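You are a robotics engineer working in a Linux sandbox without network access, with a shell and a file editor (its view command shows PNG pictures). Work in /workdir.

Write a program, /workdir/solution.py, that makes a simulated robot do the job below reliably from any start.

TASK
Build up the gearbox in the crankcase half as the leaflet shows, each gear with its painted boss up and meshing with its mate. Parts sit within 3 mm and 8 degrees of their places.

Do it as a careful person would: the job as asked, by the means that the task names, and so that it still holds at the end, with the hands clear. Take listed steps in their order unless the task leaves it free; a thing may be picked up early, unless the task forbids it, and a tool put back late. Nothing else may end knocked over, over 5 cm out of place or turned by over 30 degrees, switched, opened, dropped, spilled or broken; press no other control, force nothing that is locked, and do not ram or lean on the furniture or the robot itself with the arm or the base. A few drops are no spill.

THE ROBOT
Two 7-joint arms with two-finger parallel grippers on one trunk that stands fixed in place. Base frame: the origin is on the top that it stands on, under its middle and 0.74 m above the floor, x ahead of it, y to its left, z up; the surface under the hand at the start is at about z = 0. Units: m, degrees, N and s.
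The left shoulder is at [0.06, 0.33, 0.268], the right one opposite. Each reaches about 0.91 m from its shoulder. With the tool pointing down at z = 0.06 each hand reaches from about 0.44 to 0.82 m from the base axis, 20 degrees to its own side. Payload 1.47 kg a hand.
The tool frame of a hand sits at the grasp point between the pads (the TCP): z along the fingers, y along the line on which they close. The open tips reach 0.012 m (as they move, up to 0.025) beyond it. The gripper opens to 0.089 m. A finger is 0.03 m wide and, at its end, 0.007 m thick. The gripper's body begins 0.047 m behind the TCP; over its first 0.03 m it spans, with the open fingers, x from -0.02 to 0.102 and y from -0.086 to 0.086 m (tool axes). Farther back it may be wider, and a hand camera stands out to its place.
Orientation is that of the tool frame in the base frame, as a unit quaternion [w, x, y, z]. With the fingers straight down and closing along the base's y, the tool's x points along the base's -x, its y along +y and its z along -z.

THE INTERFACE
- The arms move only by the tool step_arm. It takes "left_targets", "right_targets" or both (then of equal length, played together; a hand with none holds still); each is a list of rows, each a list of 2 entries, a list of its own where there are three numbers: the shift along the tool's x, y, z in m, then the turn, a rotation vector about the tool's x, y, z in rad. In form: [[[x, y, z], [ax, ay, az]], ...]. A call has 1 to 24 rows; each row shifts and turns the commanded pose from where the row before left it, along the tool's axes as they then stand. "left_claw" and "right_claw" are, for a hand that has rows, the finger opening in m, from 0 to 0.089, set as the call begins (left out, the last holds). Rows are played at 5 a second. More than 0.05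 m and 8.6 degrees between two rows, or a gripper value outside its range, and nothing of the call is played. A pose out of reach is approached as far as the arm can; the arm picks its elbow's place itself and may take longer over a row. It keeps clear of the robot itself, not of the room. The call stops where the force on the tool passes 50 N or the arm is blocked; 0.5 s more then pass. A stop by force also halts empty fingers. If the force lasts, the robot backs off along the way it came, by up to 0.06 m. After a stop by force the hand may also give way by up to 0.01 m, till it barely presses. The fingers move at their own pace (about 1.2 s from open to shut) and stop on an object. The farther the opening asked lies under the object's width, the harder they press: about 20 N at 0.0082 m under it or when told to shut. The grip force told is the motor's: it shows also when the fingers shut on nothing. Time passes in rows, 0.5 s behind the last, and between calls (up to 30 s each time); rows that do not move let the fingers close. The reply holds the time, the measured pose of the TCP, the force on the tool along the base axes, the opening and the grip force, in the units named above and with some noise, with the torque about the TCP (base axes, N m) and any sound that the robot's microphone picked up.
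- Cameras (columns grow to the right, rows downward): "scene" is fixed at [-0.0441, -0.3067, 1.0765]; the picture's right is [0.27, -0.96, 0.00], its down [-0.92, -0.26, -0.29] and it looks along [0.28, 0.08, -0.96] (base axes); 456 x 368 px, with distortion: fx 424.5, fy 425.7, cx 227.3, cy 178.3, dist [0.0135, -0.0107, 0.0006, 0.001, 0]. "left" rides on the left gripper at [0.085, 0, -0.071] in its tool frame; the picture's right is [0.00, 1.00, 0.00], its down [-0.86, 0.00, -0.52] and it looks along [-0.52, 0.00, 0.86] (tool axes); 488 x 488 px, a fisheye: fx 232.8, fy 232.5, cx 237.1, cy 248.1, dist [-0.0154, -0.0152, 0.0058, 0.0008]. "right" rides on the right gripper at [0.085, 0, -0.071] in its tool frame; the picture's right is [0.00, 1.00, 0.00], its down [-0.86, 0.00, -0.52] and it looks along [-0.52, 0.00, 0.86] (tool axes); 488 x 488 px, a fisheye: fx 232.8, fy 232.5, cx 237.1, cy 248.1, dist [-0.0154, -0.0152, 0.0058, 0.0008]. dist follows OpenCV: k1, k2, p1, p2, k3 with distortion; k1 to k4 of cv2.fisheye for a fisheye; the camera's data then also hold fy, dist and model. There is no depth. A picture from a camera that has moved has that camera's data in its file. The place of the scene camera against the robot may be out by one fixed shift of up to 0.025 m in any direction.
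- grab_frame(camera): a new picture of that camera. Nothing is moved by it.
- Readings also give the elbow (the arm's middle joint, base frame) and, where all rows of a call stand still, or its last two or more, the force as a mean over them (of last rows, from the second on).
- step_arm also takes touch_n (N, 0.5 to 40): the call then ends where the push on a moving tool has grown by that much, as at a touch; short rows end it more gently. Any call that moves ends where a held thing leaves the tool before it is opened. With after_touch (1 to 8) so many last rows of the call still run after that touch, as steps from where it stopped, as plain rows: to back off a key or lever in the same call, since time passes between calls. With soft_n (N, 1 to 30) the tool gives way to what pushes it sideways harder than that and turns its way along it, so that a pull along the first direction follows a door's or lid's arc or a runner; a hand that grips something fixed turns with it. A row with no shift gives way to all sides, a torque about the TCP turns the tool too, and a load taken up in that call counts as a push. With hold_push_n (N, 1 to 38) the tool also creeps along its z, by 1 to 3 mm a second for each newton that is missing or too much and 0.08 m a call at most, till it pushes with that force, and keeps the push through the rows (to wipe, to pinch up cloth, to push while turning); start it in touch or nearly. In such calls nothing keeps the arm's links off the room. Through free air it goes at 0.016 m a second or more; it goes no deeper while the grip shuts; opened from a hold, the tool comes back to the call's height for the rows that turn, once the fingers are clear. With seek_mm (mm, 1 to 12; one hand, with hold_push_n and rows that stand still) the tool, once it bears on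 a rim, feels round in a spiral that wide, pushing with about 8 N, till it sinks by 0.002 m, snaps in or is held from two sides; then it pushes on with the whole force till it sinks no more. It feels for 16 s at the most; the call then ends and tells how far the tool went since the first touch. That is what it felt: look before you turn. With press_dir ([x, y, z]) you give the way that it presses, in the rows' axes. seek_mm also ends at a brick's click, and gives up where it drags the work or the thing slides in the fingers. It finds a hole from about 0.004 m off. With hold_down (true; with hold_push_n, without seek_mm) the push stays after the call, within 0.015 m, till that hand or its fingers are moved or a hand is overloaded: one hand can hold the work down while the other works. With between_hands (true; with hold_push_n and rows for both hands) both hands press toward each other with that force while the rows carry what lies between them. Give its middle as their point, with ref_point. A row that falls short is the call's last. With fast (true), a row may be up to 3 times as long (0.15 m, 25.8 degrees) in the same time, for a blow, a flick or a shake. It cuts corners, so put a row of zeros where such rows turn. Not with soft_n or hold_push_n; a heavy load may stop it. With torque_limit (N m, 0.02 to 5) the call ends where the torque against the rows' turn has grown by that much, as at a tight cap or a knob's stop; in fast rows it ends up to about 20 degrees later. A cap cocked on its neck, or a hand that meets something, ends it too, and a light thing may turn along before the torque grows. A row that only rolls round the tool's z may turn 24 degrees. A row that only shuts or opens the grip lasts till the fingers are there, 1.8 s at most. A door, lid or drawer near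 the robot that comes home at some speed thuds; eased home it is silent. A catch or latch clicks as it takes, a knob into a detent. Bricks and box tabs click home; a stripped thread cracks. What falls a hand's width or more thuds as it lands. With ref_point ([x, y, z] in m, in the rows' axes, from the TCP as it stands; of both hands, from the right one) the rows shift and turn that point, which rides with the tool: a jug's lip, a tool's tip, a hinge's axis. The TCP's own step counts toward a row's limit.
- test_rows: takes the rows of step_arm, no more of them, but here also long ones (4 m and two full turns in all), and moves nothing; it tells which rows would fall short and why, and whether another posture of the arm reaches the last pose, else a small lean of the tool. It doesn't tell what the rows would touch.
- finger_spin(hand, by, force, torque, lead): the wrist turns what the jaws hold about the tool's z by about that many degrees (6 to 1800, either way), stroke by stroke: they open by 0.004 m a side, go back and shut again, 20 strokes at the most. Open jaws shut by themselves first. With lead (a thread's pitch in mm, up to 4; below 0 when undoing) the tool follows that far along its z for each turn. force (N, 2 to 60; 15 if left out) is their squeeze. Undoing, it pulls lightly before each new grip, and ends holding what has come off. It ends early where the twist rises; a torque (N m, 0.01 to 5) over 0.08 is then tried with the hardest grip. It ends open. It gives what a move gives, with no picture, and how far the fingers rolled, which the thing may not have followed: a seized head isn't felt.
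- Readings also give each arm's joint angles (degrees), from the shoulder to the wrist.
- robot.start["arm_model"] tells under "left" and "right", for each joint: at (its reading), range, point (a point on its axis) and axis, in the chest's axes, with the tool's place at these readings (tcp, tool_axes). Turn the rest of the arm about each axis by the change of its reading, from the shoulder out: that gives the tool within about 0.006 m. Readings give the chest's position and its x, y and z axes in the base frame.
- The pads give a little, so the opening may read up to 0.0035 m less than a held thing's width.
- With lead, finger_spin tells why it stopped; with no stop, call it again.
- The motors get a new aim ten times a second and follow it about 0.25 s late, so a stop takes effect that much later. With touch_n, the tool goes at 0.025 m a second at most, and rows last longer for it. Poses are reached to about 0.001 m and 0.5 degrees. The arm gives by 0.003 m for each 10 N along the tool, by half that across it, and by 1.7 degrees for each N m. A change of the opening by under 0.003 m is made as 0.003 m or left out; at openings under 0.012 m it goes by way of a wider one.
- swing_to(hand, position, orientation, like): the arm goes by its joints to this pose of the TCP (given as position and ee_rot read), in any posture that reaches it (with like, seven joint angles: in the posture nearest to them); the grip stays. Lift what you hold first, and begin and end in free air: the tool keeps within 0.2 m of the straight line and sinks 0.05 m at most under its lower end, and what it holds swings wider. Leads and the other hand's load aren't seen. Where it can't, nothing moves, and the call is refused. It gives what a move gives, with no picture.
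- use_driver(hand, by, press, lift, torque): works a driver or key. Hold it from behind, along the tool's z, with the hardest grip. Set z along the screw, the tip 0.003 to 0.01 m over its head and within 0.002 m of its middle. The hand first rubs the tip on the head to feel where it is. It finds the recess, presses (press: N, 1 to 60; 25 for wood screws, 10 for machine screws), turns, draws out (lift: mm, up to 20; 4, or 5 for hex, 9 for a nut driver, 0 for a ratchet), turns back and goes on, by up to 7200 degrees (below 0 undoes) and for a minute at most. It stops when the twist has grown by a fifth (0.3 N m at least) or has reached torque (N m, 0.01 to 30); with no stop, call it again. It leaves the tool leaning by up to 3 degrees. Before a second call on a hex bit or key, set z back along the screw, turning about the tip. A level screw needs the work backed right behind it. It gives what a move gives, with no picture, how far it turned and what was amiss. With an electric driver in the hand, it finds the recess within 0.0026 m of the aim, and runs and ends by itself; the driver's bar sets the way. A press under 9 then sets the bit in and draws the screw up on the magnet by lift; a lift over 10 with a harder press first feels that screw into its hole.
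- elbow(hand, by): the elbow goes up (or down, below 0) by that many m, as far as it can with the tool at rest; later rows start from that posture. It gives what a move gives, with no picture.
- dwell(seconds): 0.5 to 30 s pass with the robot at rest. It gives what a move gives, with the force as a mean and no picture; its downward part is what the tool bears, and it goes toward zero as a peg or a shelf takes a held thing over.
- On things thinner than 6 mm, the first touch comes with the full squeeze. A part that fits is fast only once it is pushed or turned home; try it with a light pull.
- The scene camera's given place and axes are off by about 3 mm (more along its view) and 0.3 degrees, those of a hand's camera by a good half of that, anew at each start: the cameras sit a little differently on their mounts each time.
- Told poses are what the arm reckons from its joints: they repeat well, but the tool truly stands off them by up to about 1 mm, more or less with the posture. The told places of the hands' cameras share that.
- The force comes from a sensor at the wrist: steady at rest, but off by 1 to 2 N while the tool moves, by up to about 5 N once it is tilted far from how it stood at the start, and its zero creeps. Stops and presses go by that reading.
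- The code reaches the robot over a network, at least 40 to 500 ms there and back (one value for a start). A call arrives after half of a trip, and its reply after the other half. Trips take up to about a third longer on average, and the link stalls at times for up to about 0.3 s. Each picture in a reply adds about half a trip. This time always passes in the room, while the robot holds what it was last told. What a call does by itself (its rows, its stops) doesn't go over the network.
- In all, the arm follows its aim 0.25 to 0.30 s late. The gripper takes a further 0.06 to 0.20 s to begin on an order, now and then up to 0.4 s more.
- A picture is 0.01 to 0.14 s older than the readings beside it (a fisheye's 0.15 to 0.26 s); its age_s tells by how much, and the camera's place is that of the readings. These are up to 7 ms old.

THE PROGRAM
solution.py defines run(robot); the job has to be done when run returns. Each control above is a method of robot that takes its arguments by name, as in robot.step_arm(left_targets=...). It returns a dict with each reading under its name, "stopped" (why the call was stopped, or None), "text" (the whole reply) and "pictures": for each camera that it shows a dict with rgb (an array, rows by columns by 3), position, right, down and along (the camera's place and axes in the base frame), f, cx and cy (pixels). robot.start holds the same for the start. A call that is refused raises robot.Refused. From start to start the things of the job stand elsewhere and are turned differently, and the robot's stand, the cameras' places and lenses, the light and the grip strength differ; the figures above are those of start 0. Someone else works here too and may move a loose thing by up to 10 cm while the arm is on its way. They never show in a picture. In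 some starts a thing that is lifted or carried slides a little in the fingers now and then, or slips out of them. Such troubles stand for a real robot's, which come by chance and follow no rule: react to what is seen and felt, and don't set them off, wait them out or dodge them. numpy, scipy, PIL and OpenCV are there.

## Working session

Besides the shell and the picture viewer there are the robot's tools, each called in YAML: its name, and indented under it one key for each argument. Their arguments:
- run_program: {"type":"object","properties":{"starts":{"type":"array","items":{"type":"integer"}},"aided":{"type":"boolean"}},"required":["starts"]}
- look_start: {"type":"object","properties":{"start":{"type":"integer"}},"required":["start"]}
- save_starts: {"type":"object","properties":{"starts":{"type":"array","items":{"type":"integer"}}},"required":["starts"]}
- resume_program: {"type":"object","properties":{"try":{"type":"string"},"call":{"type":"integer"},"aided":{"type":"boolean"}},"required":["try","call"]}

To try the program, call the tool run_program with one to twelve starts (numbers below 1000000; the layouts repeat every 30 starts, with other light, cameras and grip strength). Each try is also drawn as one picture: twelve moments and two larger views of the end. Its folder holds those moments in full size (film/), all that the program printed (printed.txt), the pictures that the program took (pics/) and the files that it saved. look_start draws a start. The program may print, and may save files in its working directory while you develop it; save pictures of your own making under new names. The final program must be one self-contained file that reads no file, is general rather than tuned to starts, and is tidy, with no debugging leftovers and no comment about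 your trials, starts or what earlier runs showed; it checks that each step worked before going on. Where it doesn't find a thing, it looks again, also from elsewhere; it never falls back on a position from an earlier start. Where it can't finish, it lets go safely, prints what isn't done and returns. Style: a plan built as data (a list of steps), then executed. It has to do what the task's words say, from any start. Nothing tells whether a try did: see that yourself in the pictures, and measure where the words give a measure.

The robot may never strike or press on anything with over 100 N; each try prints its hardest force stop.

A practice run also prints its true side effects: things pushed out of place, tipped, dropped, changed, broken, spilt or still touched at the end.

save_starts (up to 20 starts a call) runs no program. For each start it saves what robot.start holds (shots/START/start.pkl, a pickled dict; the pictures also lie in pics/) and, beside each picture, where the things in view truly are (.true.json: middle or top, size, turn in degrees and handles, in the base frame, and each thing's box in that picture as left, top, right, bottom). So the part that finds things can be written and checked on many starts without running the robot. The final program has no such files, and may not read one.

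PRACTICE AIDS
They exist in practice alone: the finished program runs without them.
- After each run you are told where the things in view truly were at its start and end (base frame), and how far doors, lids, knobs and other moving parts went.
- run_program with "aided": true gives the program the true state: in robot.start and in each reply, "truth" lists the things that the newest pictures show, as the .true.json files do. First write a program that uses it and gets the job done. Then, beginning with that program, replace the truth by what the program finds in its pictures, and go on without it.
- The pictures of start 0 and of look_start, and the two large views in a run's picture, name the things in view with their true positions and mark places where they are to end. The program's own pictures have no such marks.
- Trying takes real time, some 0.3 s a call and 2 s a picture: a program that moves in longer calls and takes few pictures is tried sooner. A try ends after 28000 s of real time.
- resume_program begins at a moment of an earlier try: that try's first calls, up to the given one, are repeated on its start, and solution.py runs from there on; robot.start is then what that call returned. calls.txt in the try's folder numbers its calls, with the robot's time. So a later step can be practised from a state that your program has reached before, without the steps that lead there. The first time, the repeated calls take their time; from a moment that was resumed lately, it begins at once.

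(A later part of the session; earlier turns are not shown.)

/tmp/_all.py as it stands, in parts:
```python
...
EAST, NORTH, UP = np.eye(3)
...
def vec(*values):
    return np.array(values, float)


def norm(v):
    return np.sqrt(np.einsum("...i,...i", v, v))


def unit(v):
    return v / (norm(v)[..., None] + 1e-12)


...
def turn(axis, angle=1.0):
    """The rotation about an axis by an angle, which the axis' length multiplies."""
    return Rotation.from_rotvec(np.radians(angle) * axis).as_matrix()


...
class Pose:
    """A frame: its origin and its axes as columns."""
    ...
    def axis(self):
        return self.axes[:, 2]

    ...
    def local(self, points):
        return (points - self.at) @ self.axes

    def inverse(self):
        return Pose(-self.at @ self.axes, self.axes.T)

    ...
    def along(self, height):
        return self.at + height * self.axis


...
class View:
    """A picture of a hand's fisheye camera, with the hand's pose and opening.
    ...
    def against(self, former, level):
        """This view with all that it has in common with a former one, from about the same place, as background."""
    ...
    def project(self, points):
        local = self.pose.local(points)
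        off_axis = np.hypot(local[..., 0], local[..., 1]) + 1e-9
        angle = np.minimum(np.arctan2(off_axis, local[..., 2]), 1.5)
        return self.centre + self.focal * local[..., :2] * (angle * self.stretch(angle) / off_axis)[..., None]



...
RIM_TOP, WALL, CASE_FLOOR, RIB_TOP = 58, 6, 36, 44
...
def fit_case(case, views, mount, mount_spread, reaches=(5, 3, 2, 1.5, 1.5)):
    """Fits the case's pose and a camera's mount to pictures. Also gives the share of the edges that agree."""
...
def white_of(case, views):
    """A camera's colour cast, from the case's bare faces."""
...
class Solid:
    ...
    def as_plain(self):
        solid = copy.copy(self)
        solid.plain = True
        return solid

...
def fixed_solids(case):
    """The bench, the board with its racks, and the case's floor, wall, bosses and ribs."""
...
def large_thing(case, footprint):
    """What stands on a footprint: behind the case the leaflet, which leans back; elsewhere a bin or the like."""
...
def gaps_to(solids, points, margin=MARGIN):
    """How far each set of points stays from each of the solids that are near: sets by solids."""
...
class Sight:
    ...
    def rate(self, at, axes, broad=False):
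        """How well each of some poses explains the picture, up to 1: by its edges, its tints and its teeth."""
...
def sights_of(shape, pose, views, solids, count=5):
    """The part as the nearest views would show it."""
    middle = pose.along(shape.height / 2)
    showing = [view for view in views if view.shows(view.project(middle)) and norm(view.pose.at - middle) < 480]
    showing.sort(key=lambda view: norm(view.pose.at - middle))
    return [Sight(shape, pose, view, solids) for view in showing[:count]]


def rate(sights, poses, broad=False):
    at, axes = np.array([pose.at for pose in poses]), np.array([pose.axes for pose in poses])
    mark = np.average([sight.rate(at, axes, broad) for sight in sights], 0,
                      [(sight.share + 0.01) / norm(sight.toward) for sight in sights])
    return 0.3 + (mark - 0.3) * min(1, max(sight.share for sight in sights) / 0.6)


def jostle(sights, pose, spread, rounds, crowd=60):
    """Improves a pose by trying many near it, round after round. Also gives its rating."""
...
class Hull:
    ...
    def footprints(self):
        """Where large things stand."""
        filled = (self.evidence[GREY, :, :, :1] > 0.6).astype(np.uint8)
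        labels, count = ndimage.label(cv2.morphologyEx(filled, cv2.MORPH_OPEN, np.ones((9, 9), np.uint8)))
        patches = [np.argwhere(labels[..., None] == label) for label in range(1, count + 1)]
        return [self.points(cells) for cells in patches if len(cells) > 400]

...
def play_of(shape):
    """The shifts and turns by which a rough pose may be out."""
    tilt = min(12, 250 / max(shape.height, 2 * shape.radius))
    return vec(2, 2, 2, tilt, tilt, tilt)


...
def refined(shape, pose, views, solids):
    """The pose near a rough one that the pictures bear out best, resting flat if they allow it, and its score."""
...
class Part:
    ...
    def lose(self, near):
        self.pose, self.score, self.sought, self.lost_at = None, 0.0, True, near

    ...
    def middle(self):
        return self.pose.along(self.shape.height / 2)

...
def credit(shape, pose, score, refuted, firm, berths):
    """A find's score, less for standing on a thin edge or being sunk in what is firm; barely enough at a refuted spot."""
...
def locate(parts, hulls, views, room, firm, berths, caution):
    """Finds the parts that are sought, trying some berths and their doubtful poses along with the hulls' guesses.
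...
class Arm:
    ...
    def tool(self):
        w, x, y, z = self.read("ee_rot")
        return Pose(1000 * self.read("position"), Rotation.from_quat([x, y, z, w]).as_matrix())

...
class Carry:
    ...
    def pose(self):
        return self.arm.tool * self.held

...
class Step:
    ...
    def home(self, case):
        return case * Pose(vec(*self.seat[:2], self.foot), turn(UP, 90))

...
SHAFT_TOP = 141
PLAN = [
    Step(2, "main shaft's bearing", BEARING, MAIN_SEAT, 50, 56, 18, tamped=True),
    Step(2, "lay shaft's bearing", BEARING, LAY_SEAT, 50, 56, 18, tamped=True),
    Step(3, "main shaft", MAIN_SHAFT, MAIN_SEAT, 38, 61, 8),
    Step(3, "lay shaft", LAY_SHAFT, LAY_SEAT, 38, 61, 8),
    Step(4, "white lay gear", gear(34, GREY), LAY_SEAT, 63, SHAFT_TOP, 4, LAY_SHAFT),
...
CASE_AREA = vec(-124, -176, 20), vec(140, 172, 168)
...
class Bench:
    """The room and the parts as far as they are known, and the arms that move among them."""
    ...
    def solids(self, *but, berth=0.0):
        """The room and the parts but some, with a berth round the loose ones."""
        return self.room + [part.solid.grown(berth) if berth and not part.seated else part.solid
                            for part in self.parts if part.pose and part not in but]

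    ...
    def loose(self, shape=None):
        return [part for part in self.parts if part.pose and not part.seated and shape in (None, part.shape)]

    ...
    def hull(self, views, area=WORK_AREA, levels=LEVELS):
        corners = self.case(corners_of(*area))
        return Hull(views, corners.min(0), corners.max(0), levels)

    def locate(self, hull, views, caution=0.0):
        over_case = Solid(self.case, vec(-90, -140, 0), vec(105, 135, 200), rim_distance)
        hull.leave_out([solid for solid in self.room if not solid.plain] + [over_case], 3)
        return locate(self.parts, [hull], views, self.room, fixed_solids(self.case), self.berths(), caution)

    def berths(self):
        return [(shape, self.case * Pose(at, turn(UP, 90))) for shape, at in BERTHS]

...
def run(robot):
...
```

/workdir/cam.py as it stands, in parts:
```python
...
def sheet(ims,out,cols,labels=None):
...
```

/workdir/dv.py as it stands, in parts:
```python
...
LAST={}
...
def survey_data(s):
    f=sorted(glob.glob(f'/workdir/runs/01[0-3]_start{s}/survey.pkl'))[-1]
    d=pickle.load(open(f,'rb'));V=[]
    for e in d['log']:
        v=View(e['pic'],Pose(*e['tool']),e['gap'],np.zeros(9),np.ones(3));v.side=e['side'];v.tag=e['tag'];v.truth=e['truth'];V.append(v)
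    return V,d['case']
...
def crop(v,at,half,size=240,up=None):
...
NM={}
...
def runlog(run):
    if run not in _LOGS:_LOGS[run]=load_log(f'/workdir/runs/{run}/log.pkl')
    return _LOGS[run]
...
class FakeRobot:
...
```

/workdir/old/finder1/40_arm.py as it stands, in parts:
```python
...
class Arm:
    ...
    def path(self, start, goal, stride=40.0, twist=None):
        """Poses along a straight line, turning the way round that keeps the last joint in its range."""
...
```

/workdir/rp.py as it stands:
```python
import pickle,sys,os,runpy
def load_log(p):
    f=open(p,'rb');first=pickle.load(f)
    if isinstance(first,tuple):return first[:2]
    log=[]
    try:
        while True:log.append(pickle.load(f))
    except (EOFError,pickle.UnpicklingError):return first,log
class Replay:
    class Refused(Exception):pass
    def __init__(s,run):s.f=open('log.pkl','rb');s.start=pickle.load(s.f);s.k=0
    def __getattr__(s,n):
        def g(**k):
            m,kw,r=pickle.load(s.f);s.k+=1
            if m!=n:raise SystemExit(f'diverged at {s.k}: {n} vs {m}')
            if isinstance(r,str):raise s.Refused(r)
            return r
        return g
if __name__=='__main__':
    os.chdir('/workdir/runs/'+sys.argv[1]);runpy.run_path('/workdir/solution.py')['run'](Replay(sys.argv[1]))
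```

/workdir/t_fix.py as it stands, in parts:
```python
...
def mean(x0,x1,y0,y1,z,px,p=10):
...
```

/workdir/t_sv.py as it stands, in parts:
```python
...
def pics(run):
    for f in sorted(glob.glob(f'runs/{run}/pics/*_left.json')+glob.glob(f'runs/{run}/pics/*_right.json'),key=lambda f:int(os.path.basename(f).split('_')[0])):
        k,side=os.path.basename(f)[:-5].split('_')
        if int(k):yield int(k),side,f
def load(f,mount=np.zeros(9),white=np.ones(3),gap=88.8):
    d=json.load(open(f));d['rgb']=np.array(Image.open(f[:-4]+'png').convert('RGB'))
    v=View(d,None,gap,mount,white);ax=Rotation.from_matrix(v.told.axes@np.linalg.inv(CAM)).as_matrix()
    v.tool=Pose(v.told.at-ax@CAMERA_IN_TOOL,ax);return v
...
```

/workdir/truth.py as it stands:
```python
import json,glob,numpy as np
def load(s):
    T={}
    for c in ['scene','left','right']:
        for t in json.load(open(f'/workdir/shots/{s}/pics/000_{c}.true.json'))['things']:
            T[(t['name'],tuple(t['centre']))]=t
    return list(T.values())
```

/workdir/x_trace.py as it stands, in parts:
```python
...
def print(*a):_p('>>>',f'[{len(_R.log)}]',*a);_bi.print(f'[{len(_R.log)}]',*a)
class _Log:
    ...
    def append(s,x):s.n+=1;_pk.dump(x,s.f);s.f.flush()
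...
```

View /workdir/v/a.png

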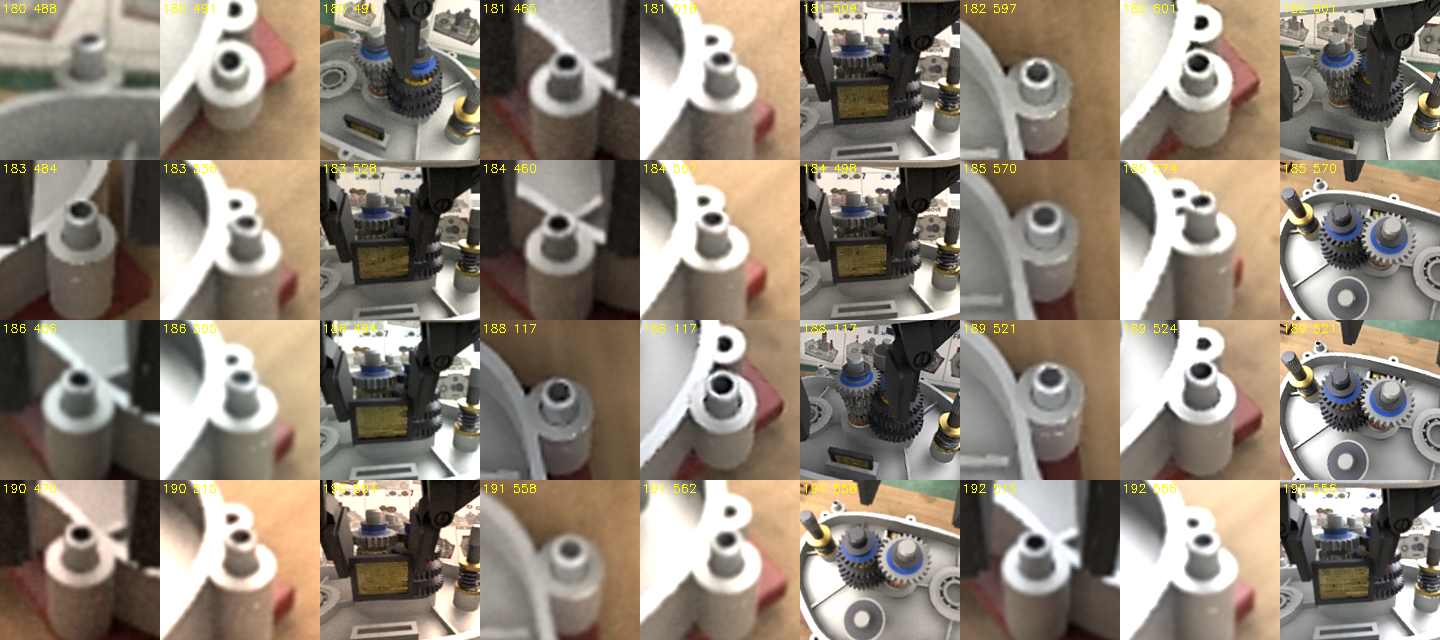

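View /workdir/runs/047_start188/film.png

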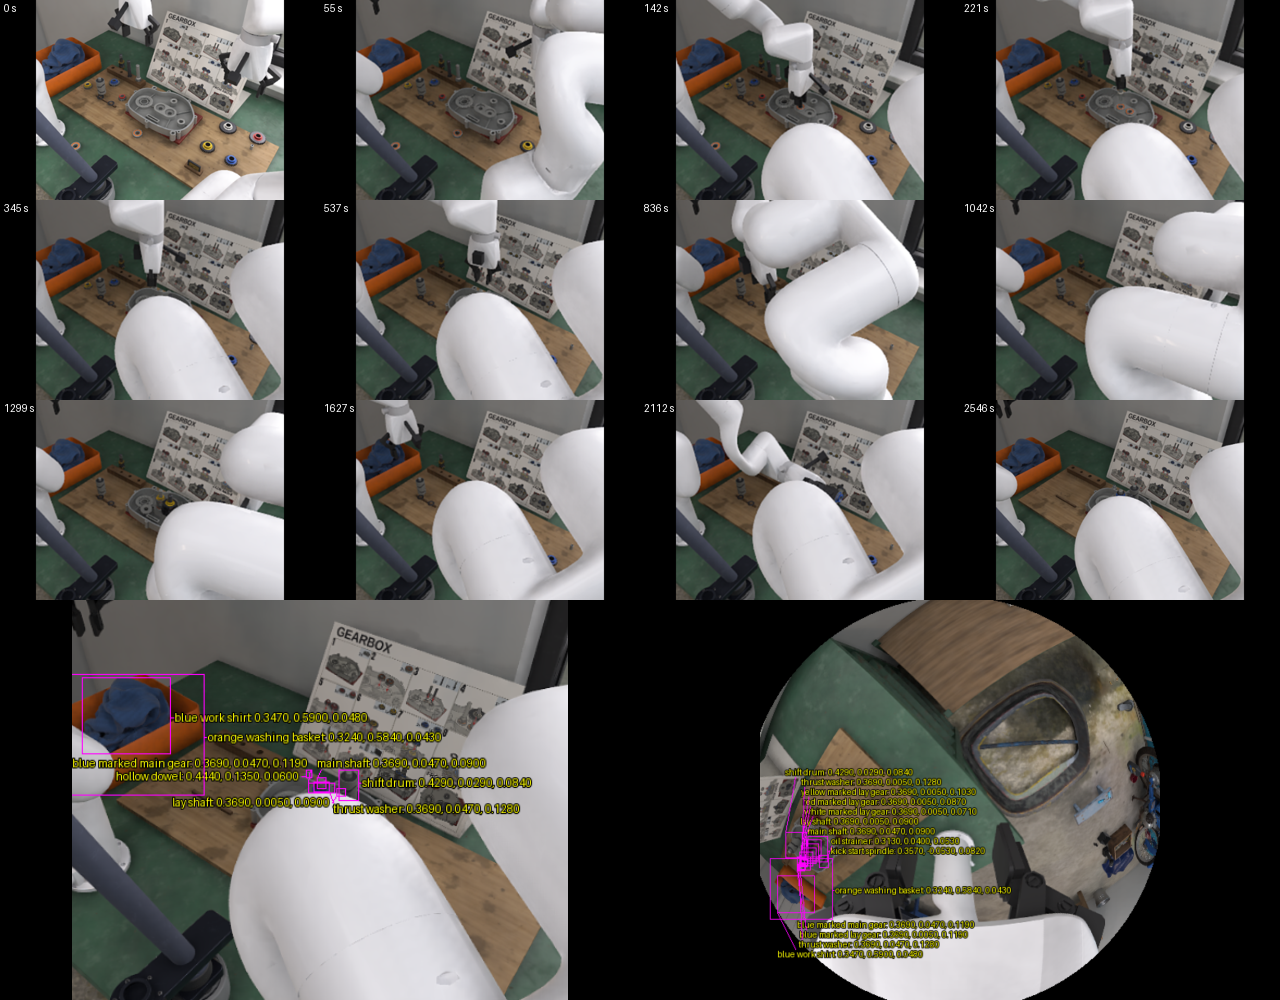

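```bash
cd /workdir && python - <<'EOF'
import json,glob,os
import numpy as np
r='047_start188'
out=[]
for f in sorted(glob.glob(f'runs/{r}/pics/*.json'),key=lambda f:int(os.path.basename(f).split('_')[0])):
    k=int(os.path.basename(f).split('_')[0])
    if 270<k<1010:
        d=json.load(open(f));p=np.array(d['position']);a=np.array(d['along'])
        if p[2]<0.23: out.append(f"{os.path.basename(f)[:-5]} {np.round(p*1000).astype(int)}")
print('; '.join(out))
print(len(glob.glob(f'runs/{r}/pics/*.json')))
EOF
```

```text
294_left [489 326 145]; 618_right [338 175 175]; 807_right [352 188 165]; 893_right [331 167 178]; 898_right [336 180 168]; 903_right [326 164 177]; 908_right [337 168 176]; 915_right [ 498 -149  155]; 928_left [ 464 -252  143]; 948_right [ 384 -306  179]; 960_right [ 496 -149  147]; 970_right [ 496 -149  145]; 990_right [ 424 -239  146]
301
```

```bash
cd /workdir && export OMP_NUM_THREADS=1 OPENBLAS_NUM_THREADS=1; cat > _a.py <<'EOF'
from dv import *
from PIL import Image
import os
r='047_start188'
fs=[f for f in sorted(glob.glob(f'runs/{r}/pics/*.json'),key=lambda f:int(os.path.basename(f).split('_')[0])) if 285<int(os.path.basename(f).split('_')[0])<930]
print(' '.join(f"{os.path.basename(f)[:-5].replace('_left','L').replace('_right','R')}({json.load(open(f))['position'][0]*1000:.0f},{json.load(open(f))['position'][1]*1000:.0f})" for f in fs))
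ims=[]
for n in ['618_right','807_right','893_right','908_right']:
    im=np.array(Image.open(f'runs/{r}/pics/{n}.png').convert('RGB'))[40:400,70:420].copy()
    cv2.putText(im,n,(2,12),0,.4,(255,255,0));ims.append(im)
sheet(ims,'a',4)
EOF
python _a.py | cut -c1-3500
```

```text
286R(420,102) 292L(418,242) 294L(489,326) 303L(432,-42) 305L(306,-42) 308L(474,77) 311L(250,48) 313L(366,-34) 315L(458,85) 317L(348,176) 321L(333,-49) 323L(441,44) 325L(377,114) 327L(309,206) 329L(295,264) 332L(430,162) 334L(529,348) 337L(390,452) 341R(293,35) 343R(333,99) 346R(378,-66) 348R(313,-103) 350R(302,-152) 354R(514,-245) 356R(367,-350) 360L(325,115) 363L(293,212) 365L(314,288) 367L(361,193) 370L(542,359) 372L(457,450) 376R(352,-65) 378R(313,-134) 380R(375,-124) 382R(474,-250) 384R(381,-349) 389L(431,175) 391L(558,111) 393L(630,242) 396L(509,316) 401R(183,73) 405R(186,185) 408R(41,156) 411R(31,75) 430R(169,82) 439R(102,158) 453L(332,-49) 455L(440,44) 457L(377,115) 460L(309,207) 462L(295,264) 465L(430,161) 467L(530,346) 469L(390,451) 473R(295,35) 476R(332,99) 479R(376,-65) 481R(314,-105) 483R(303,-150) 485R(514,-244) 487R(367,-350) 491L(451,92) 493L(300,236) 495L(291,294) 498L(381,193) 500L(510,372) 502L(413,437) 506R(377,-80) 509R(332,-101) 511R(313,-185) 513R(507,-179) 516R(375,-349) 520L(446,159) 522L(583,128) 524L(621,271) 526L(486,314) 531R(170,64) 534R(192,146) 543R(38,165) 546R(7,94) 556R(151,80) 566R(118,156) 579L(332,-48) 581L(440,43) 583L(378,115) 585L(310,206) 588L(294,264) 591L(430,162) 593L(530,347) 595L(390,451) 599R(292,35) 601R(332,99) 604R(378,-65) 606R(313,-103) 608R(304,-151) 610R(514,-244) 612R(366,-350) 616R(419,87) 618R(338,175) 628L(234,51) 630L(361,-13) 632L(434,116) 634L(314,191) 638L(333,-48) 640L(441,44) 643L(377,115) 645L(310,205) 647L(295,265) 650L(430,161) 652L(529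,347) 654L(390,452) 658R(294,35) 660R(333,100) 663R(377,-66) 665R(314,-103) 667R(303,-151) 670R(514,-244) 672R(367,-350) 676L(374,160) 679L(340,238) 681L(334,230) 683L(441,151) 685L(530,372) 687L(311,404) 690R(392,-52) 692R(304,-143) 694R(316,-142) 696R(538,-170) 699R(321,-383) 705L(45,-55) 707L(28,-158) 709L(167,-194) 711L(196,-90) 737L(334,-48) 739L(440,44) 741L(378,114) 743L(309,207) 745L(295,263) 749L(430,162) 751L(530,346) 753L(390,451) 757R(294,35) 759R(333,100) 762R(377,-66) 764R(314,-104) 766R(304,-151) 769R(514,-244) 771R(367,-349) 774L(437,58) 777L(275,248) 781L(233,305) 784L(404,202) 786L(525,386) 788L(318,413) 792R(422,-46) 794R(332,-127) 796R(292,-194) 799R(497,-194) 801R(374,-381) 804R(418,77) 807R(352,188) 818L(234,55) 820L(358,-15) 822L(435,112) 824L(317,191) 828L(334,-49) 830L(440,45) 832L(377,114) 834L(309,207) 836L(295,264) 839L(430,161) 841L(530,346) 843L(390,452) 847R(294,35) 849R(332,99) 852R(375,-65) 855R(315,-104) 857R(303,-151) 860R(514,-245) 862R(366,-350) 865L(415,115) 867L(323,180) 869L(313,250) 871L(436,192) 873L(545,333) 875L(436,416) 878R(339,-94) 880R(340,-85) 882R(334,-169) 885R(539,-282) 887R(425,-376) 891R(424,92) 893R(331,167) 896R(421,95) 898R(336,180) 901R(423,96) 903R(326,164) 906R(422,94) 908R(337,168) 915R(498,-149) 926L(496,-147) 928L(464,-252)
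```

View /workdir/v/a.png

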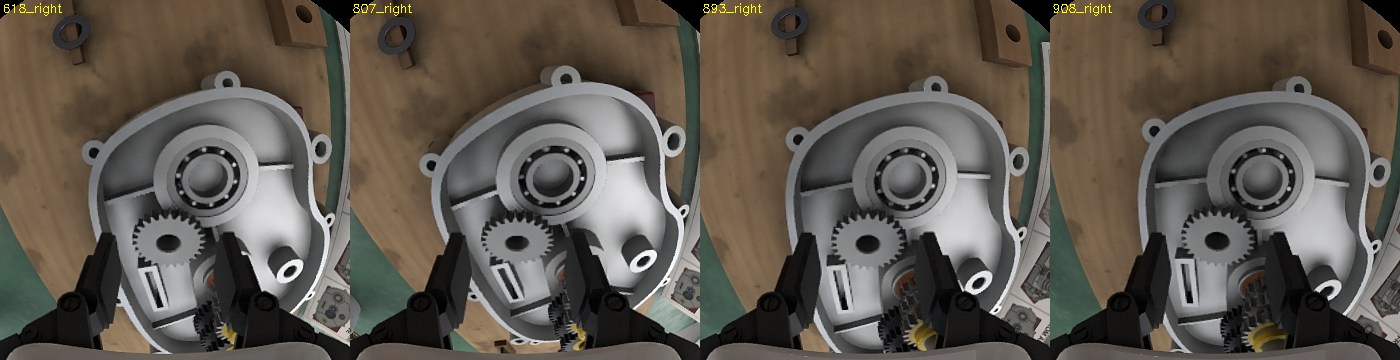

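```bash
cd /workdir && cat src/10_view.py src/34_sight.py
```

```text
# ---------------------------------------------------------------- cameras

CAMERA_IN_TOOL = vec(85, 0, -70.5)

# Each tint covers a stretch of the plane of log(red / green) and log(blue / green). The last two are background.
GREY, RED, YELLOW, BLUE, ORANGE, BACKGROUND = range(6)
TINT_STRETCHES = np.array([((0, 0.06), (0.05, -0.05)), ((0.42, -0.03), (1.2, -0.1)), ((0.1, -0.46), (0.2, -1.5)),
                           ((-0.07, 0.28), (-0.6, 0.75)), ((0.26, -0.12), (0.55, -0.42)),
                           ((0.17, -0.24), (0.26, -0.32)), ((-0.16, -0.11), (-0.35, -0.2))], np.float32)
TINT_WIDTHS = np.float32([0.08, 0.06, 0.06, 0.06, 0.04, 0.035, 0.035])
CHROMA_SCALE, GRAIN_SCALE = 80, 1000
# How much each tint seen (columns) speaks for the one expected (rows). Bare steel may mirror wood or brass.
# The last row is for steel in front of other metal, where only paint tells anything.
UNTOLD, UNPAINTED = 0.6, 6
TINT_SUPPORT = np.float32([(1, -1, -0.4, -1, 0.2, 0.2), (0, 1, -1, -1, 0.5, 0), (0, -1, 1, -1, 0, 0.1),
                           (0, -1, -1, 1, -1, 0), (0, 0.5, -0.5, -1, 1, 0.1), (0, 0, 0, 0, 0.2, 1),
                           (UNTOLD, -0.3, UNTOLD, -0.3, UNTOLD, UNTOLD)])


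def tint_table():
    """How likely each tint is, all over that plane."""
    chroma = (np.moveaxis(np.indices((256, 256), np.float32), 0, -1) - 127.5) / CHROMA_SCALE
    likeness = []
    for (first, last), width in zip(TINT_STRETCHES, TINT_WIDTHS):
        share = np.clip((chroma - first) @ (last - first) / norm(last - first) ** 2, 0, 1)
        likeness.append((1 + (norm(chroma - first - share[..., None] * (last - first)) / width) ** 2) ** -2)
    return np.dstack([*likeness[:BACKGROUND], sum(likeness[BACKGROUND:])]) / sum(likeness)[..., None]


TINT_TABLE = tint_table()


@dataclass(eq=False)
class View:
    """A picture of a hand's fisheye camera, with the hand's pose and opening.

    It is corrected for the camera's mount (shift and turn in its own axes, shift in the base's) and for its colour cast.
    Where it is compared with a former view, only its fresh pixels count.
    """
    picture: dict
    tool: Pose
    gap: float
    mount: np.ndarray
    white: np.ndarray
    fresh: np.ndarray = None

    def __post_init__(self):
        picture = self.picture
        axes = np.array([picture["right"], picture["down"], picture["along"]], float).T
        self.told = Pose(1000 * np.array(picture["position"], float), Rotation.from_matrix(axes).as_matrix())
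        self.pose = (self.told * Pose(self.mount[:3], turn(self.mount[3:6]))).shifted(self.mount[6:])
        self.focal = vec(picture["f"], picture["fy"])
        self.centre = vec(picture["cx"], picture["cy"])
        self.lens = [float(k) for k in picture["dist"]]

    @cached_property
    def smooth(self):
        return cv2.GaussianBlur(np.float32(self.picture["rgb"])[..., :3] / np.float32(self.white), (0, 0), 0.6)

    @cached_property
    def free(self):
        """Where the picture shows the room rather than the lens' rim or the hand itself."""
        free = np.zeros(np.shape(self.picture["rgb"])[:2], np.uint8)
        cv2.circle(free, tuple(self.centre.astype(int).tolist()), int(1.07 * self.focal[0]), 1, -1)
        for low, high in hand_boxes(self.gap)[:-CAMERA_BOXES]:
            corners = self.tool(corners_of(low, high))
            cv2.fillConvexPoly(free, cv2.convexHull(self.project(corners).astype(np.int32)), 0)
        return cv2.erode(free, np.ones((3, 3), np.uint8), borderValue=0) > 0

    @cached_property
    def chroma(self):
        logs = np.log(self.smooth + 4)
        return np.uint8(np.clip(128 + CHROMA_SCALE * (logs[..., ::2] - logs[..., 1:2]), 0, 255))

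    def tints(self, cells):
        """How likely some pixels are to be of each tint."""
        tints, plain = TINT_TABLE[tuple(np.moveaxis(self.chroma[cells], -1, 0))], np.arange(BACKGROUND + 1) == BACKGROUND
        return tints if self.fresh is None else plain + self.fresh[cells][..., None] * (tints - plain)

    @cached_property
    def grain(self):
        """For each pixel, the doubled angle across its edge, as a vector that is the longer the clearer the edge."""
        down, right = np.gradient(np.sqrt(self.smooth), axis=(0, 1))
        doubled = np.stack([(right ** 2 - down ** 2).mean(2), (2 * right * down).mean(2)], -1)
        energy = (right ** 2 + down ** 2).mean(2)
        usual = 0.6 * energy + 0.4 * cv2.dilate(energy, np.ones((5, 5), np.uint8)) + 0.02
        weight = 1 if self.fresh is None else cv2.dilate(self.fresh, np.ones((3, 3), np.uint8))
        return np.int16(GRAIN_SCALE * doubled * (weight / usual)[..., None])

    @cached_property
    def broad_grain(self):
        return np.int16(1.4 * cv2.GaussianBlur(self.grain, (0, 0), 2))

    def cells(self, pixels):
        """The rows and columns of the nearest pixels."""
        whole = np.clip(pixels + 0.5, 0, len(self.free) - 1).astype(np.intp)
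        return whole[..., 1], whole[..., 0]

    def shows(self, pixels):
        return self.free[self.cells(pixels)]

    def against(self, former, level):
        """This view with all that it has in common with a former one, from about the same place, as background."""
        rays = self.rays()
        ground = self.pose.at + rays * (level - self.pose.at[2]) / np.minimum(rays[..., 2:], -0.1)
        ratio = np.log((replace(self).smooth + 12) / (sample(replace(former).smooth, former.project(ground)) + 12))
        ratio -= cv2.GaussianBlur(np.clip(ratio, -0.1, 0.1), (0, 0), 20)
        change = cv2.morphologyEx(cv2.GaussianBlur(norm(ratio), (0, 0), 1), cv2.MORPH_CLOSE, np.ones((5, 5), np.uint8))
        return replace(self, fresh=np.clip((change - 0.1) / 0.15, 0, 1))

    def rays(self):
        """The direction in which each pixel looks."""
        flat = (np.moveaxis(np.indices(self.free.shape)[::-1], 0, -1) - self.centre) / self.focal
        angle = norm(flat)[..., None]
        angle = angle / self.stretch(angle / self.stretch(angle))
        return np.dstack([unit(flat) * np.sin(angle), np.cos(angle)]) @ self.pose.axes.T

    def stretch(self, angle):
        square = angle * angle
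        k1, k2, k3, k4 = self.lens
        return 1 + square * (k1 + square * (k2 + square * (k3 + square * k4)))

    def project(self, points):
        local = self.pose.local(points)
        off_axis = np.hypot(local[..., 0], local[..., 1]) + 1e-9
        angle = np.minimum(np.arctan2(off_axis, local[..., 2]), 1.5)
        return self.centre + self.focal * local[..., :2] * (angle * self.stretch(angle) / off_axis)[..., None]


# ---------------------------------------------------------------- matching a part with pictures

CHANCE = np.random.default_rng(1)


def spaced(chosen, count):
    """At most so many of the chosen, evenly spread, as indices."""
    indices = np.flatnonzero(chosen)
    return indices[np.linspace(0, len(indices) - 1, min(count, len(indices))).astype(int)]


class Sight:
    """What a view would show of a part that stands about at a pose, among the solids in the room."""

    def __init__(self, shape, pose, view, solids):
        self.shape, self.view = shape, view
        self.toward = view.pose.at - pose.along(shape.height / 2)
        frame = self.facing(pose)
        row = (shape.directions @ (self.toward @ frame.axes)).argmax()

        def shown(points):
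            return view.shows(view.project(frame(points))) & ~meets(solids, frame(points), view.pose.at - frame(points))

        def on_background(points):
            return ~meets([solid for solid in solids if not solid.plain], frame(points), frame(points) - view.pose.at)

        edges = shape.edges.only(shape.edge_seen[row])
        self.edges = edges.only(shown(edges.points))
        self.share = len(self.edges.points) / len(edges.points)
        skin, halo = spaced(shape.skin_seen[row], 60), spaced(shape.halo_seen[row], 40)
        skin, halo = skin[shown(shape.skin[skin])], halo[shown(shape.halo[halo])]
        self.spots = np.concatenate([shape.skin[skin], shape.halo[halo]])
        self.tints = np.concatenate([shape.skin_tint[skin], np.full(len(halo), BACKGROUND)])
        self.shares = np.repeat([0.35 / max(len(skin), 10), 0.2 / max(len(halo), 10)], [len(skin), len(halo)])
        before_metal = ~on_background(self.spots)
        self.shares[before_metal & (self.tints == BACKGROUND)] = 0
        self.tints[before_metal & (self.tints == GREY)] = UNPAINTED
        if shape.teeth:
            face = shape.rough[int(self.toward @ pose.axis > 0)]
            angles = np.arange(4 * shape.teeth) * 90 / shape.teeth
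            self.pitch_circle = (shape.radius - MODULE) * heading(angles) + face * UP
            self.teeth_shown = shown(self.pitch_circle)

    def facing(self, pose):
        return Pose(pose.at, self.shape.facing(pose.axes, self.toward))

    def rate(self, at, axes, broad=False):
        """How well each of some poses explains the picture, up to 1: by its edges, its tints and its teeth."""
        view, turned = self.view, self.shape.facing(axes, self.toward).transpose(0, 2, 1)

        def pixels(points):
            return view.project(at[:, None] + points @ turned)

        edges = self.edges.only(spaced(np.ones(len(self.edges.points)), 80))
        on_edge = pixels(edges.points)
        run = pixels(edges.points + edges.tangents) - on_edge
        (x, y), lengths = np.moveaxis(unit(run), -1, 0), norm(run[0])
        grain = sample(view.broad_grain if broad else view.grain, on_edge) / GRAIN_SCALE
        mark = (grain[..., 0] * (y * y - x * x) - grain[..., 1] * 2 * x * y) @ lengths / max(lengths.sum(), 12)
        mark = 0.6 * np.minimum(mark, 0.3 + 0.5 * mark)
        support = (view.tints(view.cells(pixels(self.spots))) * TINT_SUPPORT[self.tints]).sum(-1)
        mark += 0.5 * UNTOLD + (support - UNTOLD) @ self.shares
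        if self.shape.teeth:
            shades = sample(view.smooth, pixels(self.pitch_circle))
            ripple = (shades - np.roll(shades, 2, 1)) * self.teeth_shown[:, None]
            ripple /= norm(ripple)[..., None] + 3
            beat = np.einsum("pkc,k->pc", ripple, 1j ** np.arange(len(self.pitch_circle)))
            mark += 0.5 * (norm(abs(beat)) - 0.25 * self.teeth_shown.sum()) / max(self.teeth_shown.sum(), 60)
        return mark


def sights_of(shape, pose, views, solids, count=5):
    """The part as the nearest views would show it."""
    middle = pose.along(shape.height / 2)
    showing = [view for view in views if view.shows(view.project(middle)) and norm(view.pose.at - middle) < 480]
    showing.sort(key=lambda view: norm(view.pose.at - middle))
    return [Sight(shape, pose, view, solids) for view in showing[:count]]


def rate(sights, poses, broad=False):
    at, axes = np.array([pose.at for pose in poses]), np.array([pose.axes for pose in poses])
    mark = np.average([sight.rate(at, axes, broad) for sight in sights], 0,
                      [(sight.share + 0.01) / norm(sight.toward) for sight in sights])
    return 0.3 + (mark - 0.3) * min(1, max(sight.share for sight in sights) / 0.6)


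def jostle(sights, pose, spread, rounds, crowd=60):
    """Improves a pose by trying many near it, round after round. Also gives its rating."""
    spread = np.array(spread, float)
    for _ in range(rounds):
        middle = pose.along(sights[0].shape.height / 2)
        steps = CHANCE.normal(size=(crowd, 6)) * spread
        steps[0] = 0
        poses = [pose.turned(rotation, middle).shifted(step[:3]) for rotation, step in zip(turn(steps[:, 3:]), steps)]
        best = steps[np.argsort(-rate(sights, poses, spread[0] > 1.8))[:crowd // 10]]
        pose = pose.turned(turn(best[:, 3:].mean(0)), middle).shifted(best[:, :3].mean(0))
        spread = 0.5 * spread + 0.4 * best.std(0)
    return pose, rate(sights, [pose])[0]


def fit_pose(sights, pose, spread, reaches=(3, 2, 1.5, 1.5), axes=np.eye(3)):
    """Fits a part's edges to the pictures, within a spread of shifts and turns. Also gives the share that agree."""
    springs = np.kron(np.eye(2), axes) / spread
    stiffness, strain = springs @ springs.T, np.zeros(6)
    for reach in reaches:
        middle, rows = pose.along(sights[0].shape.height / 2), []
        for sight in sights:
            edges = sight.edges.placed(sight.facing(pose))
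            offset, slope, clearness = seek_edges(sight.view, edges, reach)
            rows.append((rigid_slopes(slope, edges.points, middle), offset, clearness))
        slopes, offsets, weights = map(np.concatenate, zip(*rows))
        step = robust_step(slopes, offsets, weights, reach, stiffness, strain)
        strain += step
        pose = pose.turned(turn(step[3:]), middle).shifted(step[:3])
    return pose, np.sum(weights * (abs(offsets) < 0.6)) / max(len(weights), 20)
```

```bash
cd /workdir && export OMP_NUM_THREADS=1 OPENBLAS_NUM_THREADS=1; cat > t_re.py <<'EOF'
"a bench rebuilt from an unaided try's pictures"
from dv import *
from PIL import Image
import os
CAM=Pose(vec(85,0,-70.5),Rotation.from_matrix(np.array([[0,1,0],[-.857,0,-.515],[-.515,0,.857]]).T).as_matrix())
def pics(run):
    out={}
    for f in glob.glob(f'runs/{run}/pics/*_left.json')+glob.glob(f'runs/{run}/pics/*_right.json'):
        k,side=os.path.basename(f)[:-5].split('_');out[int(k),side]=f
    return dict(sorted(out.items()))
def load(f,gap=88.8,mount=np.zeros(9),white=np.ones(3)):
    d=json.load(open(f));d['rgb']=np.array(Image.open(f[:-4]+'png').convert('RGB'))
    v=View(d,Pose(np.zeros(3)),gap,mount,white);return replace(v,tool=v.told*CAM.inverse())
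def rebuilt(run):
    s=int(run.split('start')[1]);P=pics(run);c=Pose(survey_data(s%30)[1].astype(float))
    b=Bench(FakeRobot(runlog('046_start187')[0]));b.case=c;b.room=b.body+fixed_solids(c);views=[]
    for arm,n in zip(b.arms,(9,8)):
        fs=[f for (k,side),f in P.items() if side==arm.side and k>0][:n];V=[load(f) for f in fs[:4]]
        case,m,ag=fit_case(c,V,arm.mount,(2,.25),(8,6,5,3,2,1.5,1.5));m[6:8]+=(c.at-case.at)[:2];arm.mount=m
        arm.white=white_of(c,[replace(v,mount=m) for v in V]);V=[load(f,88.8,m,arm.white) for f in fs];views+=V
        b.firsts[arm]=[replace(v) for v in V if v.tool.at[2]>180]
    H=b.hull(views);built=[x for x in b.room if not x.plain]
    b.room+=[large_thing(c,f) for f in H.footprints() if gaps_to(built,f.mean(0)[None,None]+5*UP).min()>5]
    b.locate(H,views)
    def view(k,gap=88.8):
        (key,f),=[(key,f) for key,f in P.items() if key[0]==k];arm=b.arms[key[1]=='right'];return load(f,gap,arm.mount,arm.white)
    return b,view,P
def seat_upto(b,n):
    for st in PLAN[:n]:
        p=next(p for p in b.parts if p.shape is st.shape and not p.seated);p.pose=st.home(b.case);p.seated=True
    for p in b.parts:p.sought=False
EOF
cat > _a.py <<'EOF'
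from t_re import *
b,view,P=rebuilt('047_start188');seat_upto(b,9);part=b.parts[9];sh=part.shape
print([(NM[p.shape],p.middle.round(),round(p.score,2)) for p in b.loose()])
part.lose(vec(369,47,0))
V=[view(k,58) for k in (618,807,893,908)]+[view(k) for k in (616,804,891)]
best=[]
for z in (36,42,48,54):
  for x,y in ((335,95),(340,100),(330,100),(340,90)):
    p=Pose(vec(x,y,z+8),turn(EAST,180));S=sights_of(sh,p,V,b.solids(part),7);best.append(jostle(S,p,play_of(sh)*2,7,80))
p,sc=max(best,key=lambda e:e[1]);p,sc=refined(sh,p,V,b.solids(part));print('true?',p.at,p.axis,sc,b.case.local(p.at));TP=p
firsts=sum(b.firsts.values(),[])
for a in (321,453,579,638,737,828):
    ks=[k for k,_ in P if k>=a][:15];views=[view(k) for k in ks];ch=[v.against(f,CASE_FLOOR) for v,f in zip(views,firsts)]
    room=[s.as_plain() for s in b.room];sol=room+[q.solid for q in b.parts if q.pose and q is not part]
    print(a,'plain %.2f'%rate(sights_of(sh,TP,views,b.solids(part)),[TP])[0],'chg %.2f'%rate(sights_of(sh,TP,ch,sol),[TP])[0],[round(s.share,2) for s in sights_of(sh,TP,ch,sol)],'credit',credit(sh,TP,.6,[],fixed_solids(b.case),[]))
    part.lose(None);part.refuted=[]
    over=[v for v in ch if norm((v.tool.at-b.case.at)[:2])<80]
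    hulls=[b.hull(over,CASE_AREA,range(CASE_FLOOR-12,SHAFT_TOP,6)),b.hull(ch,levels=range(0,CASE_FLOOR+1,6))]
    locate(b.parts,hulls,ch,room,fixed_solids(b.case),[(s.shape,s.home(b.case)) for s in PLAN]+b.berths(),.2)
    print('   ',[(round(float(s),2),q.along(8).round().astype(int).tolist(),round(float(q.axis[2]),2)) for s,_,q in LAST['offers'][0][:5]])
    if a==321:
        ims=[np.clip(crop(v,TP.along(8),60,200)[0]*1.3,0,255).astype(np.uint8) for v in views if norm(v.pose.at-TP.at)<270][:7]
        for v in [v for v in ch if norm(v.pose.at-TP.at)<270][:7]:
            o=replace(v);o.__dict__['smooth']=0;uv=None
            d=unit(TP.along(8)-v.pose.at);r=unit(np.cross(d,UP));dn=np.cross(d,r);t=np.linspace(-60,60,200);uv=v.project(TP.along(8)+t[None,:,None]*r+t[:,None,None]*dn).astype(np.float32)
            ims.append(np.repeat((255*cv2.remap(v.fresh.astype(np.float32),uv[...,0],uv[...,1],cv2.INTER_LINEAR)).astype(np.uint8)[...,None],3,2))
        sheet(ims,'a',len(ims)//2)
EOF
time python _a.py
```

```text
[('blue main gear', array([405., 326.,  20.]), np.float64(0.83)), ('blue lay gear', array([ 342., -260.,   20.]), np.float64(0.73)), ('thrust washer', array([298., 240.,  21.]), np.float64(0.78)), ('thrust washer', array([298., 301.,  21.]), np.float64(0.69)), ('shift drum', array([317., 309.,  58.]), np.float64(0.72)), ('kick start spindle', array([507., 376.,  44.]), np.float64(0.65)), ('dowel', array([ 430., -292.,   22.]), np.float64(0.65)), ('dowel', array([ 243., -255.,   22.]), np.float64(0.63)), ('oil strainer', array([ 243., -179.,   29.]), np.float64(0.78))]
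true? [332.72  86.9   53.8 ] [ 0.14  0.12 -0.98] 0.5690505815018031 [-36.28  39.9   53.8 ]
321 plain 0.85 chg 0.78 [1.0, 1.0, 1.0, 1.0, 1.0] credit 0.6
    [(0.34, [320, 95, 44], -1.0), (0.34, [320, 95, 44], -1.0), (0.34, [320, 95, 44], -1.0), (0.34, [320, 95, 44], -1.0), (0.34, [320, 95, 44], -1.0)]
453 plain 0.84 chg 0.77 [1.0, 1.0, 1.0, 1.0, 1.0] credit 0.6
    [(0.34, [319, 92, 44], -1.0), (0.34, [319, 93, 44], -1.0), (0.34, [319, 93, 44], -1.0), (0.34, [318, 92, 44], -1.0), (0.34, [319, 93, 44], -1.0)]
579 plain 0.81 chg 0.78 [1.0, 1.0, 1.0, 1.0, 1.0] credit 0.6
    [(0.34, [320, 94, 44], -1.0), (0.34, [319, 93, 44], -1.0), (0.34, [318, 93, 44], -1.0), (0.34, [319, 94, 44], -1.0), (0.34, [319, 94, 44], -1.0)]
638 plain 0.80 chg 0.74 [1.0, 1.0, 1.0, 1.0, 1.0] credit 0.6
    [(0.35, [320, 95, 44], -1.0), (0.35, [318, 92, 44], -1.0), (0.35, [320, 95, 44], -1.0), (0.34, [319, 95, 44], -1.0), (0.34, [320, 95, 44], -1.0)]
737 plain 0.81 chg 0.79 [1.0, 1.0, 1.0, 1.0, 1.0] credit 0.6
    [(0.8, [333, 88, 45], -0.99), (0.77, [333, 87, 44], -1.0), (0.76, [332, 87, 44], -1.0), (0.32, [319, 93, 44], -1.0), (0.31, [320, 93, 44], -1.0)]
828 plain 0.25 chg 0.22 [1.0, 1.0, 1.0, 1.0, 1.0] credit 0.6
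    [(0.31, [323, 91, 44], -1.0), (0.31, [351, 93, 48], -0.92), (0.31, [322, 91, 44], -1.0), (0.31, [322, 91, 44], -1.0), (0.31, [323, 91, 44], -1.0)]
real	3m13.276s
user	3m11.546s
sys	0m0.423s
```

View /workdir/v/a.png

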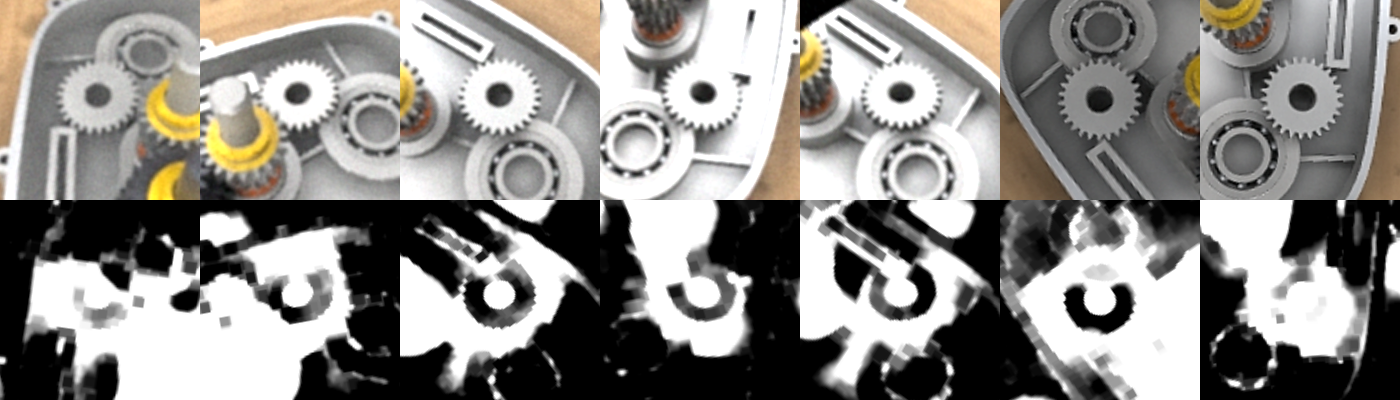

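```bash
cd /workdir
cat t_chg.py; tail -5 chg_new.txt; wc -l chg_new.txt
```

```text
"search_changes on logged views"
from dv import *
import dv
def prep(run,k=None):
    E=evs(run);k0=[x for x in E if x['tag']=='locate'][0]['k'];out=[]
    for e in E:
        if e['tag']=='case' and k in(None,e['k']):
            b=ev_bench(run,e,True);F=[v for v in run_views(run,0,k0) if v.tool.at[2]>180]
            b.firsts={a:[v for v in F if v.side==a.side] for a in b.arms}
            V=run_views(run,e['k']+1,e['k']+70)[:len(F)]
            if len(V)<len(F) or any(norm(a.tool.at-c.tool.at)>25 for a,c in zip(V,F)):continue
            for i,p in enumerate(b.parts):p.sought=i in e['was']
            yield e,b,V
def go(run):
    o=[]
    try:
      for e,b,V in prep(run):
        it=iter(V);b.travel=lambda *a,**k:None
        for a in b.arms:a.look=lambda:next(it)
        b.search_changes();T=truths([v for v in V if v.truth])
        for i in e['was']:
            p=b.parts[i];ts=[1000*vec(*t['centre']) for t in T if all(k in t['name'] for k in NM[p.shape].split())]
            def d(m):return min([norm(t-m) for t in ts],default=np.nan)
            off=[(s,q.along(sh.height/2),q) for s,sh,q in LAST['offers'][0] if sh is p.shape]
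            o.append(f"{run} {e['k']} {NM[p.shape]} {p.score:.2f} "+'; '.join(f"{s:.2f} {(m-b.case.at).round()} t{between(q.axis,UP):.0f} d{d(m):.0f}" for s,m,q in [x for j,x in enumerate(off) if all(norm(x[1]-y[1])>6 for y in off[:j])][:3]))
    except Exception as x:o.append(run+' '+repr(x))
    dv._LOGS.clear();return o
if __name__=='__main__':
    from multiprocessing import Pool
    R=sys.argv[1:] or [f.split('/')[1] for f in sorted(glob.glob('runs/0[2-9]*/trace.txt')) if '] changes' in open(f).read()]
    for o in Pool(2).imap(go,R,1):print(*o,sep='\n',flush=True)
030_start45 321 yellow lay gear 0.76 0.76 [-38. -90.  49.] t152 d0; 0.55 [-43. -85.  42.] t155 d9; 0.22 [-41. -89.  59.] t2 d11
030_start69 192 red main gear 0.80 0.80 [-45.  48.  44.] t180 d1; 0.13 [-31.  41.  44.] t86 d15; -0.05 [-47.  47.  28.] t0 d16
033_start121 446 dowel 0.70 0.70 [-17. 142.  20.] t136 dnan; 0.42 [  43. -111.   46.] t0 dnan; 0.41 [-26. -46.  56.] t165 dnan
033_start129 291 blue main gear 0.70 0.70 [-13. 339.  20.] t0 d0; 0.24 [ 28. 323.  24.] t150 d44; 0.24 [  5. 345.  20.] t180 d20
033_start129 291 kick start spindle 0.70 0.70 [ 10. 336.  32.] t74 d1; 0.41 [ 28. 331.  27.] t108 d19; 0.32 [ -3. -28.  70.] t90 d367
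33 chg_new.txt
```

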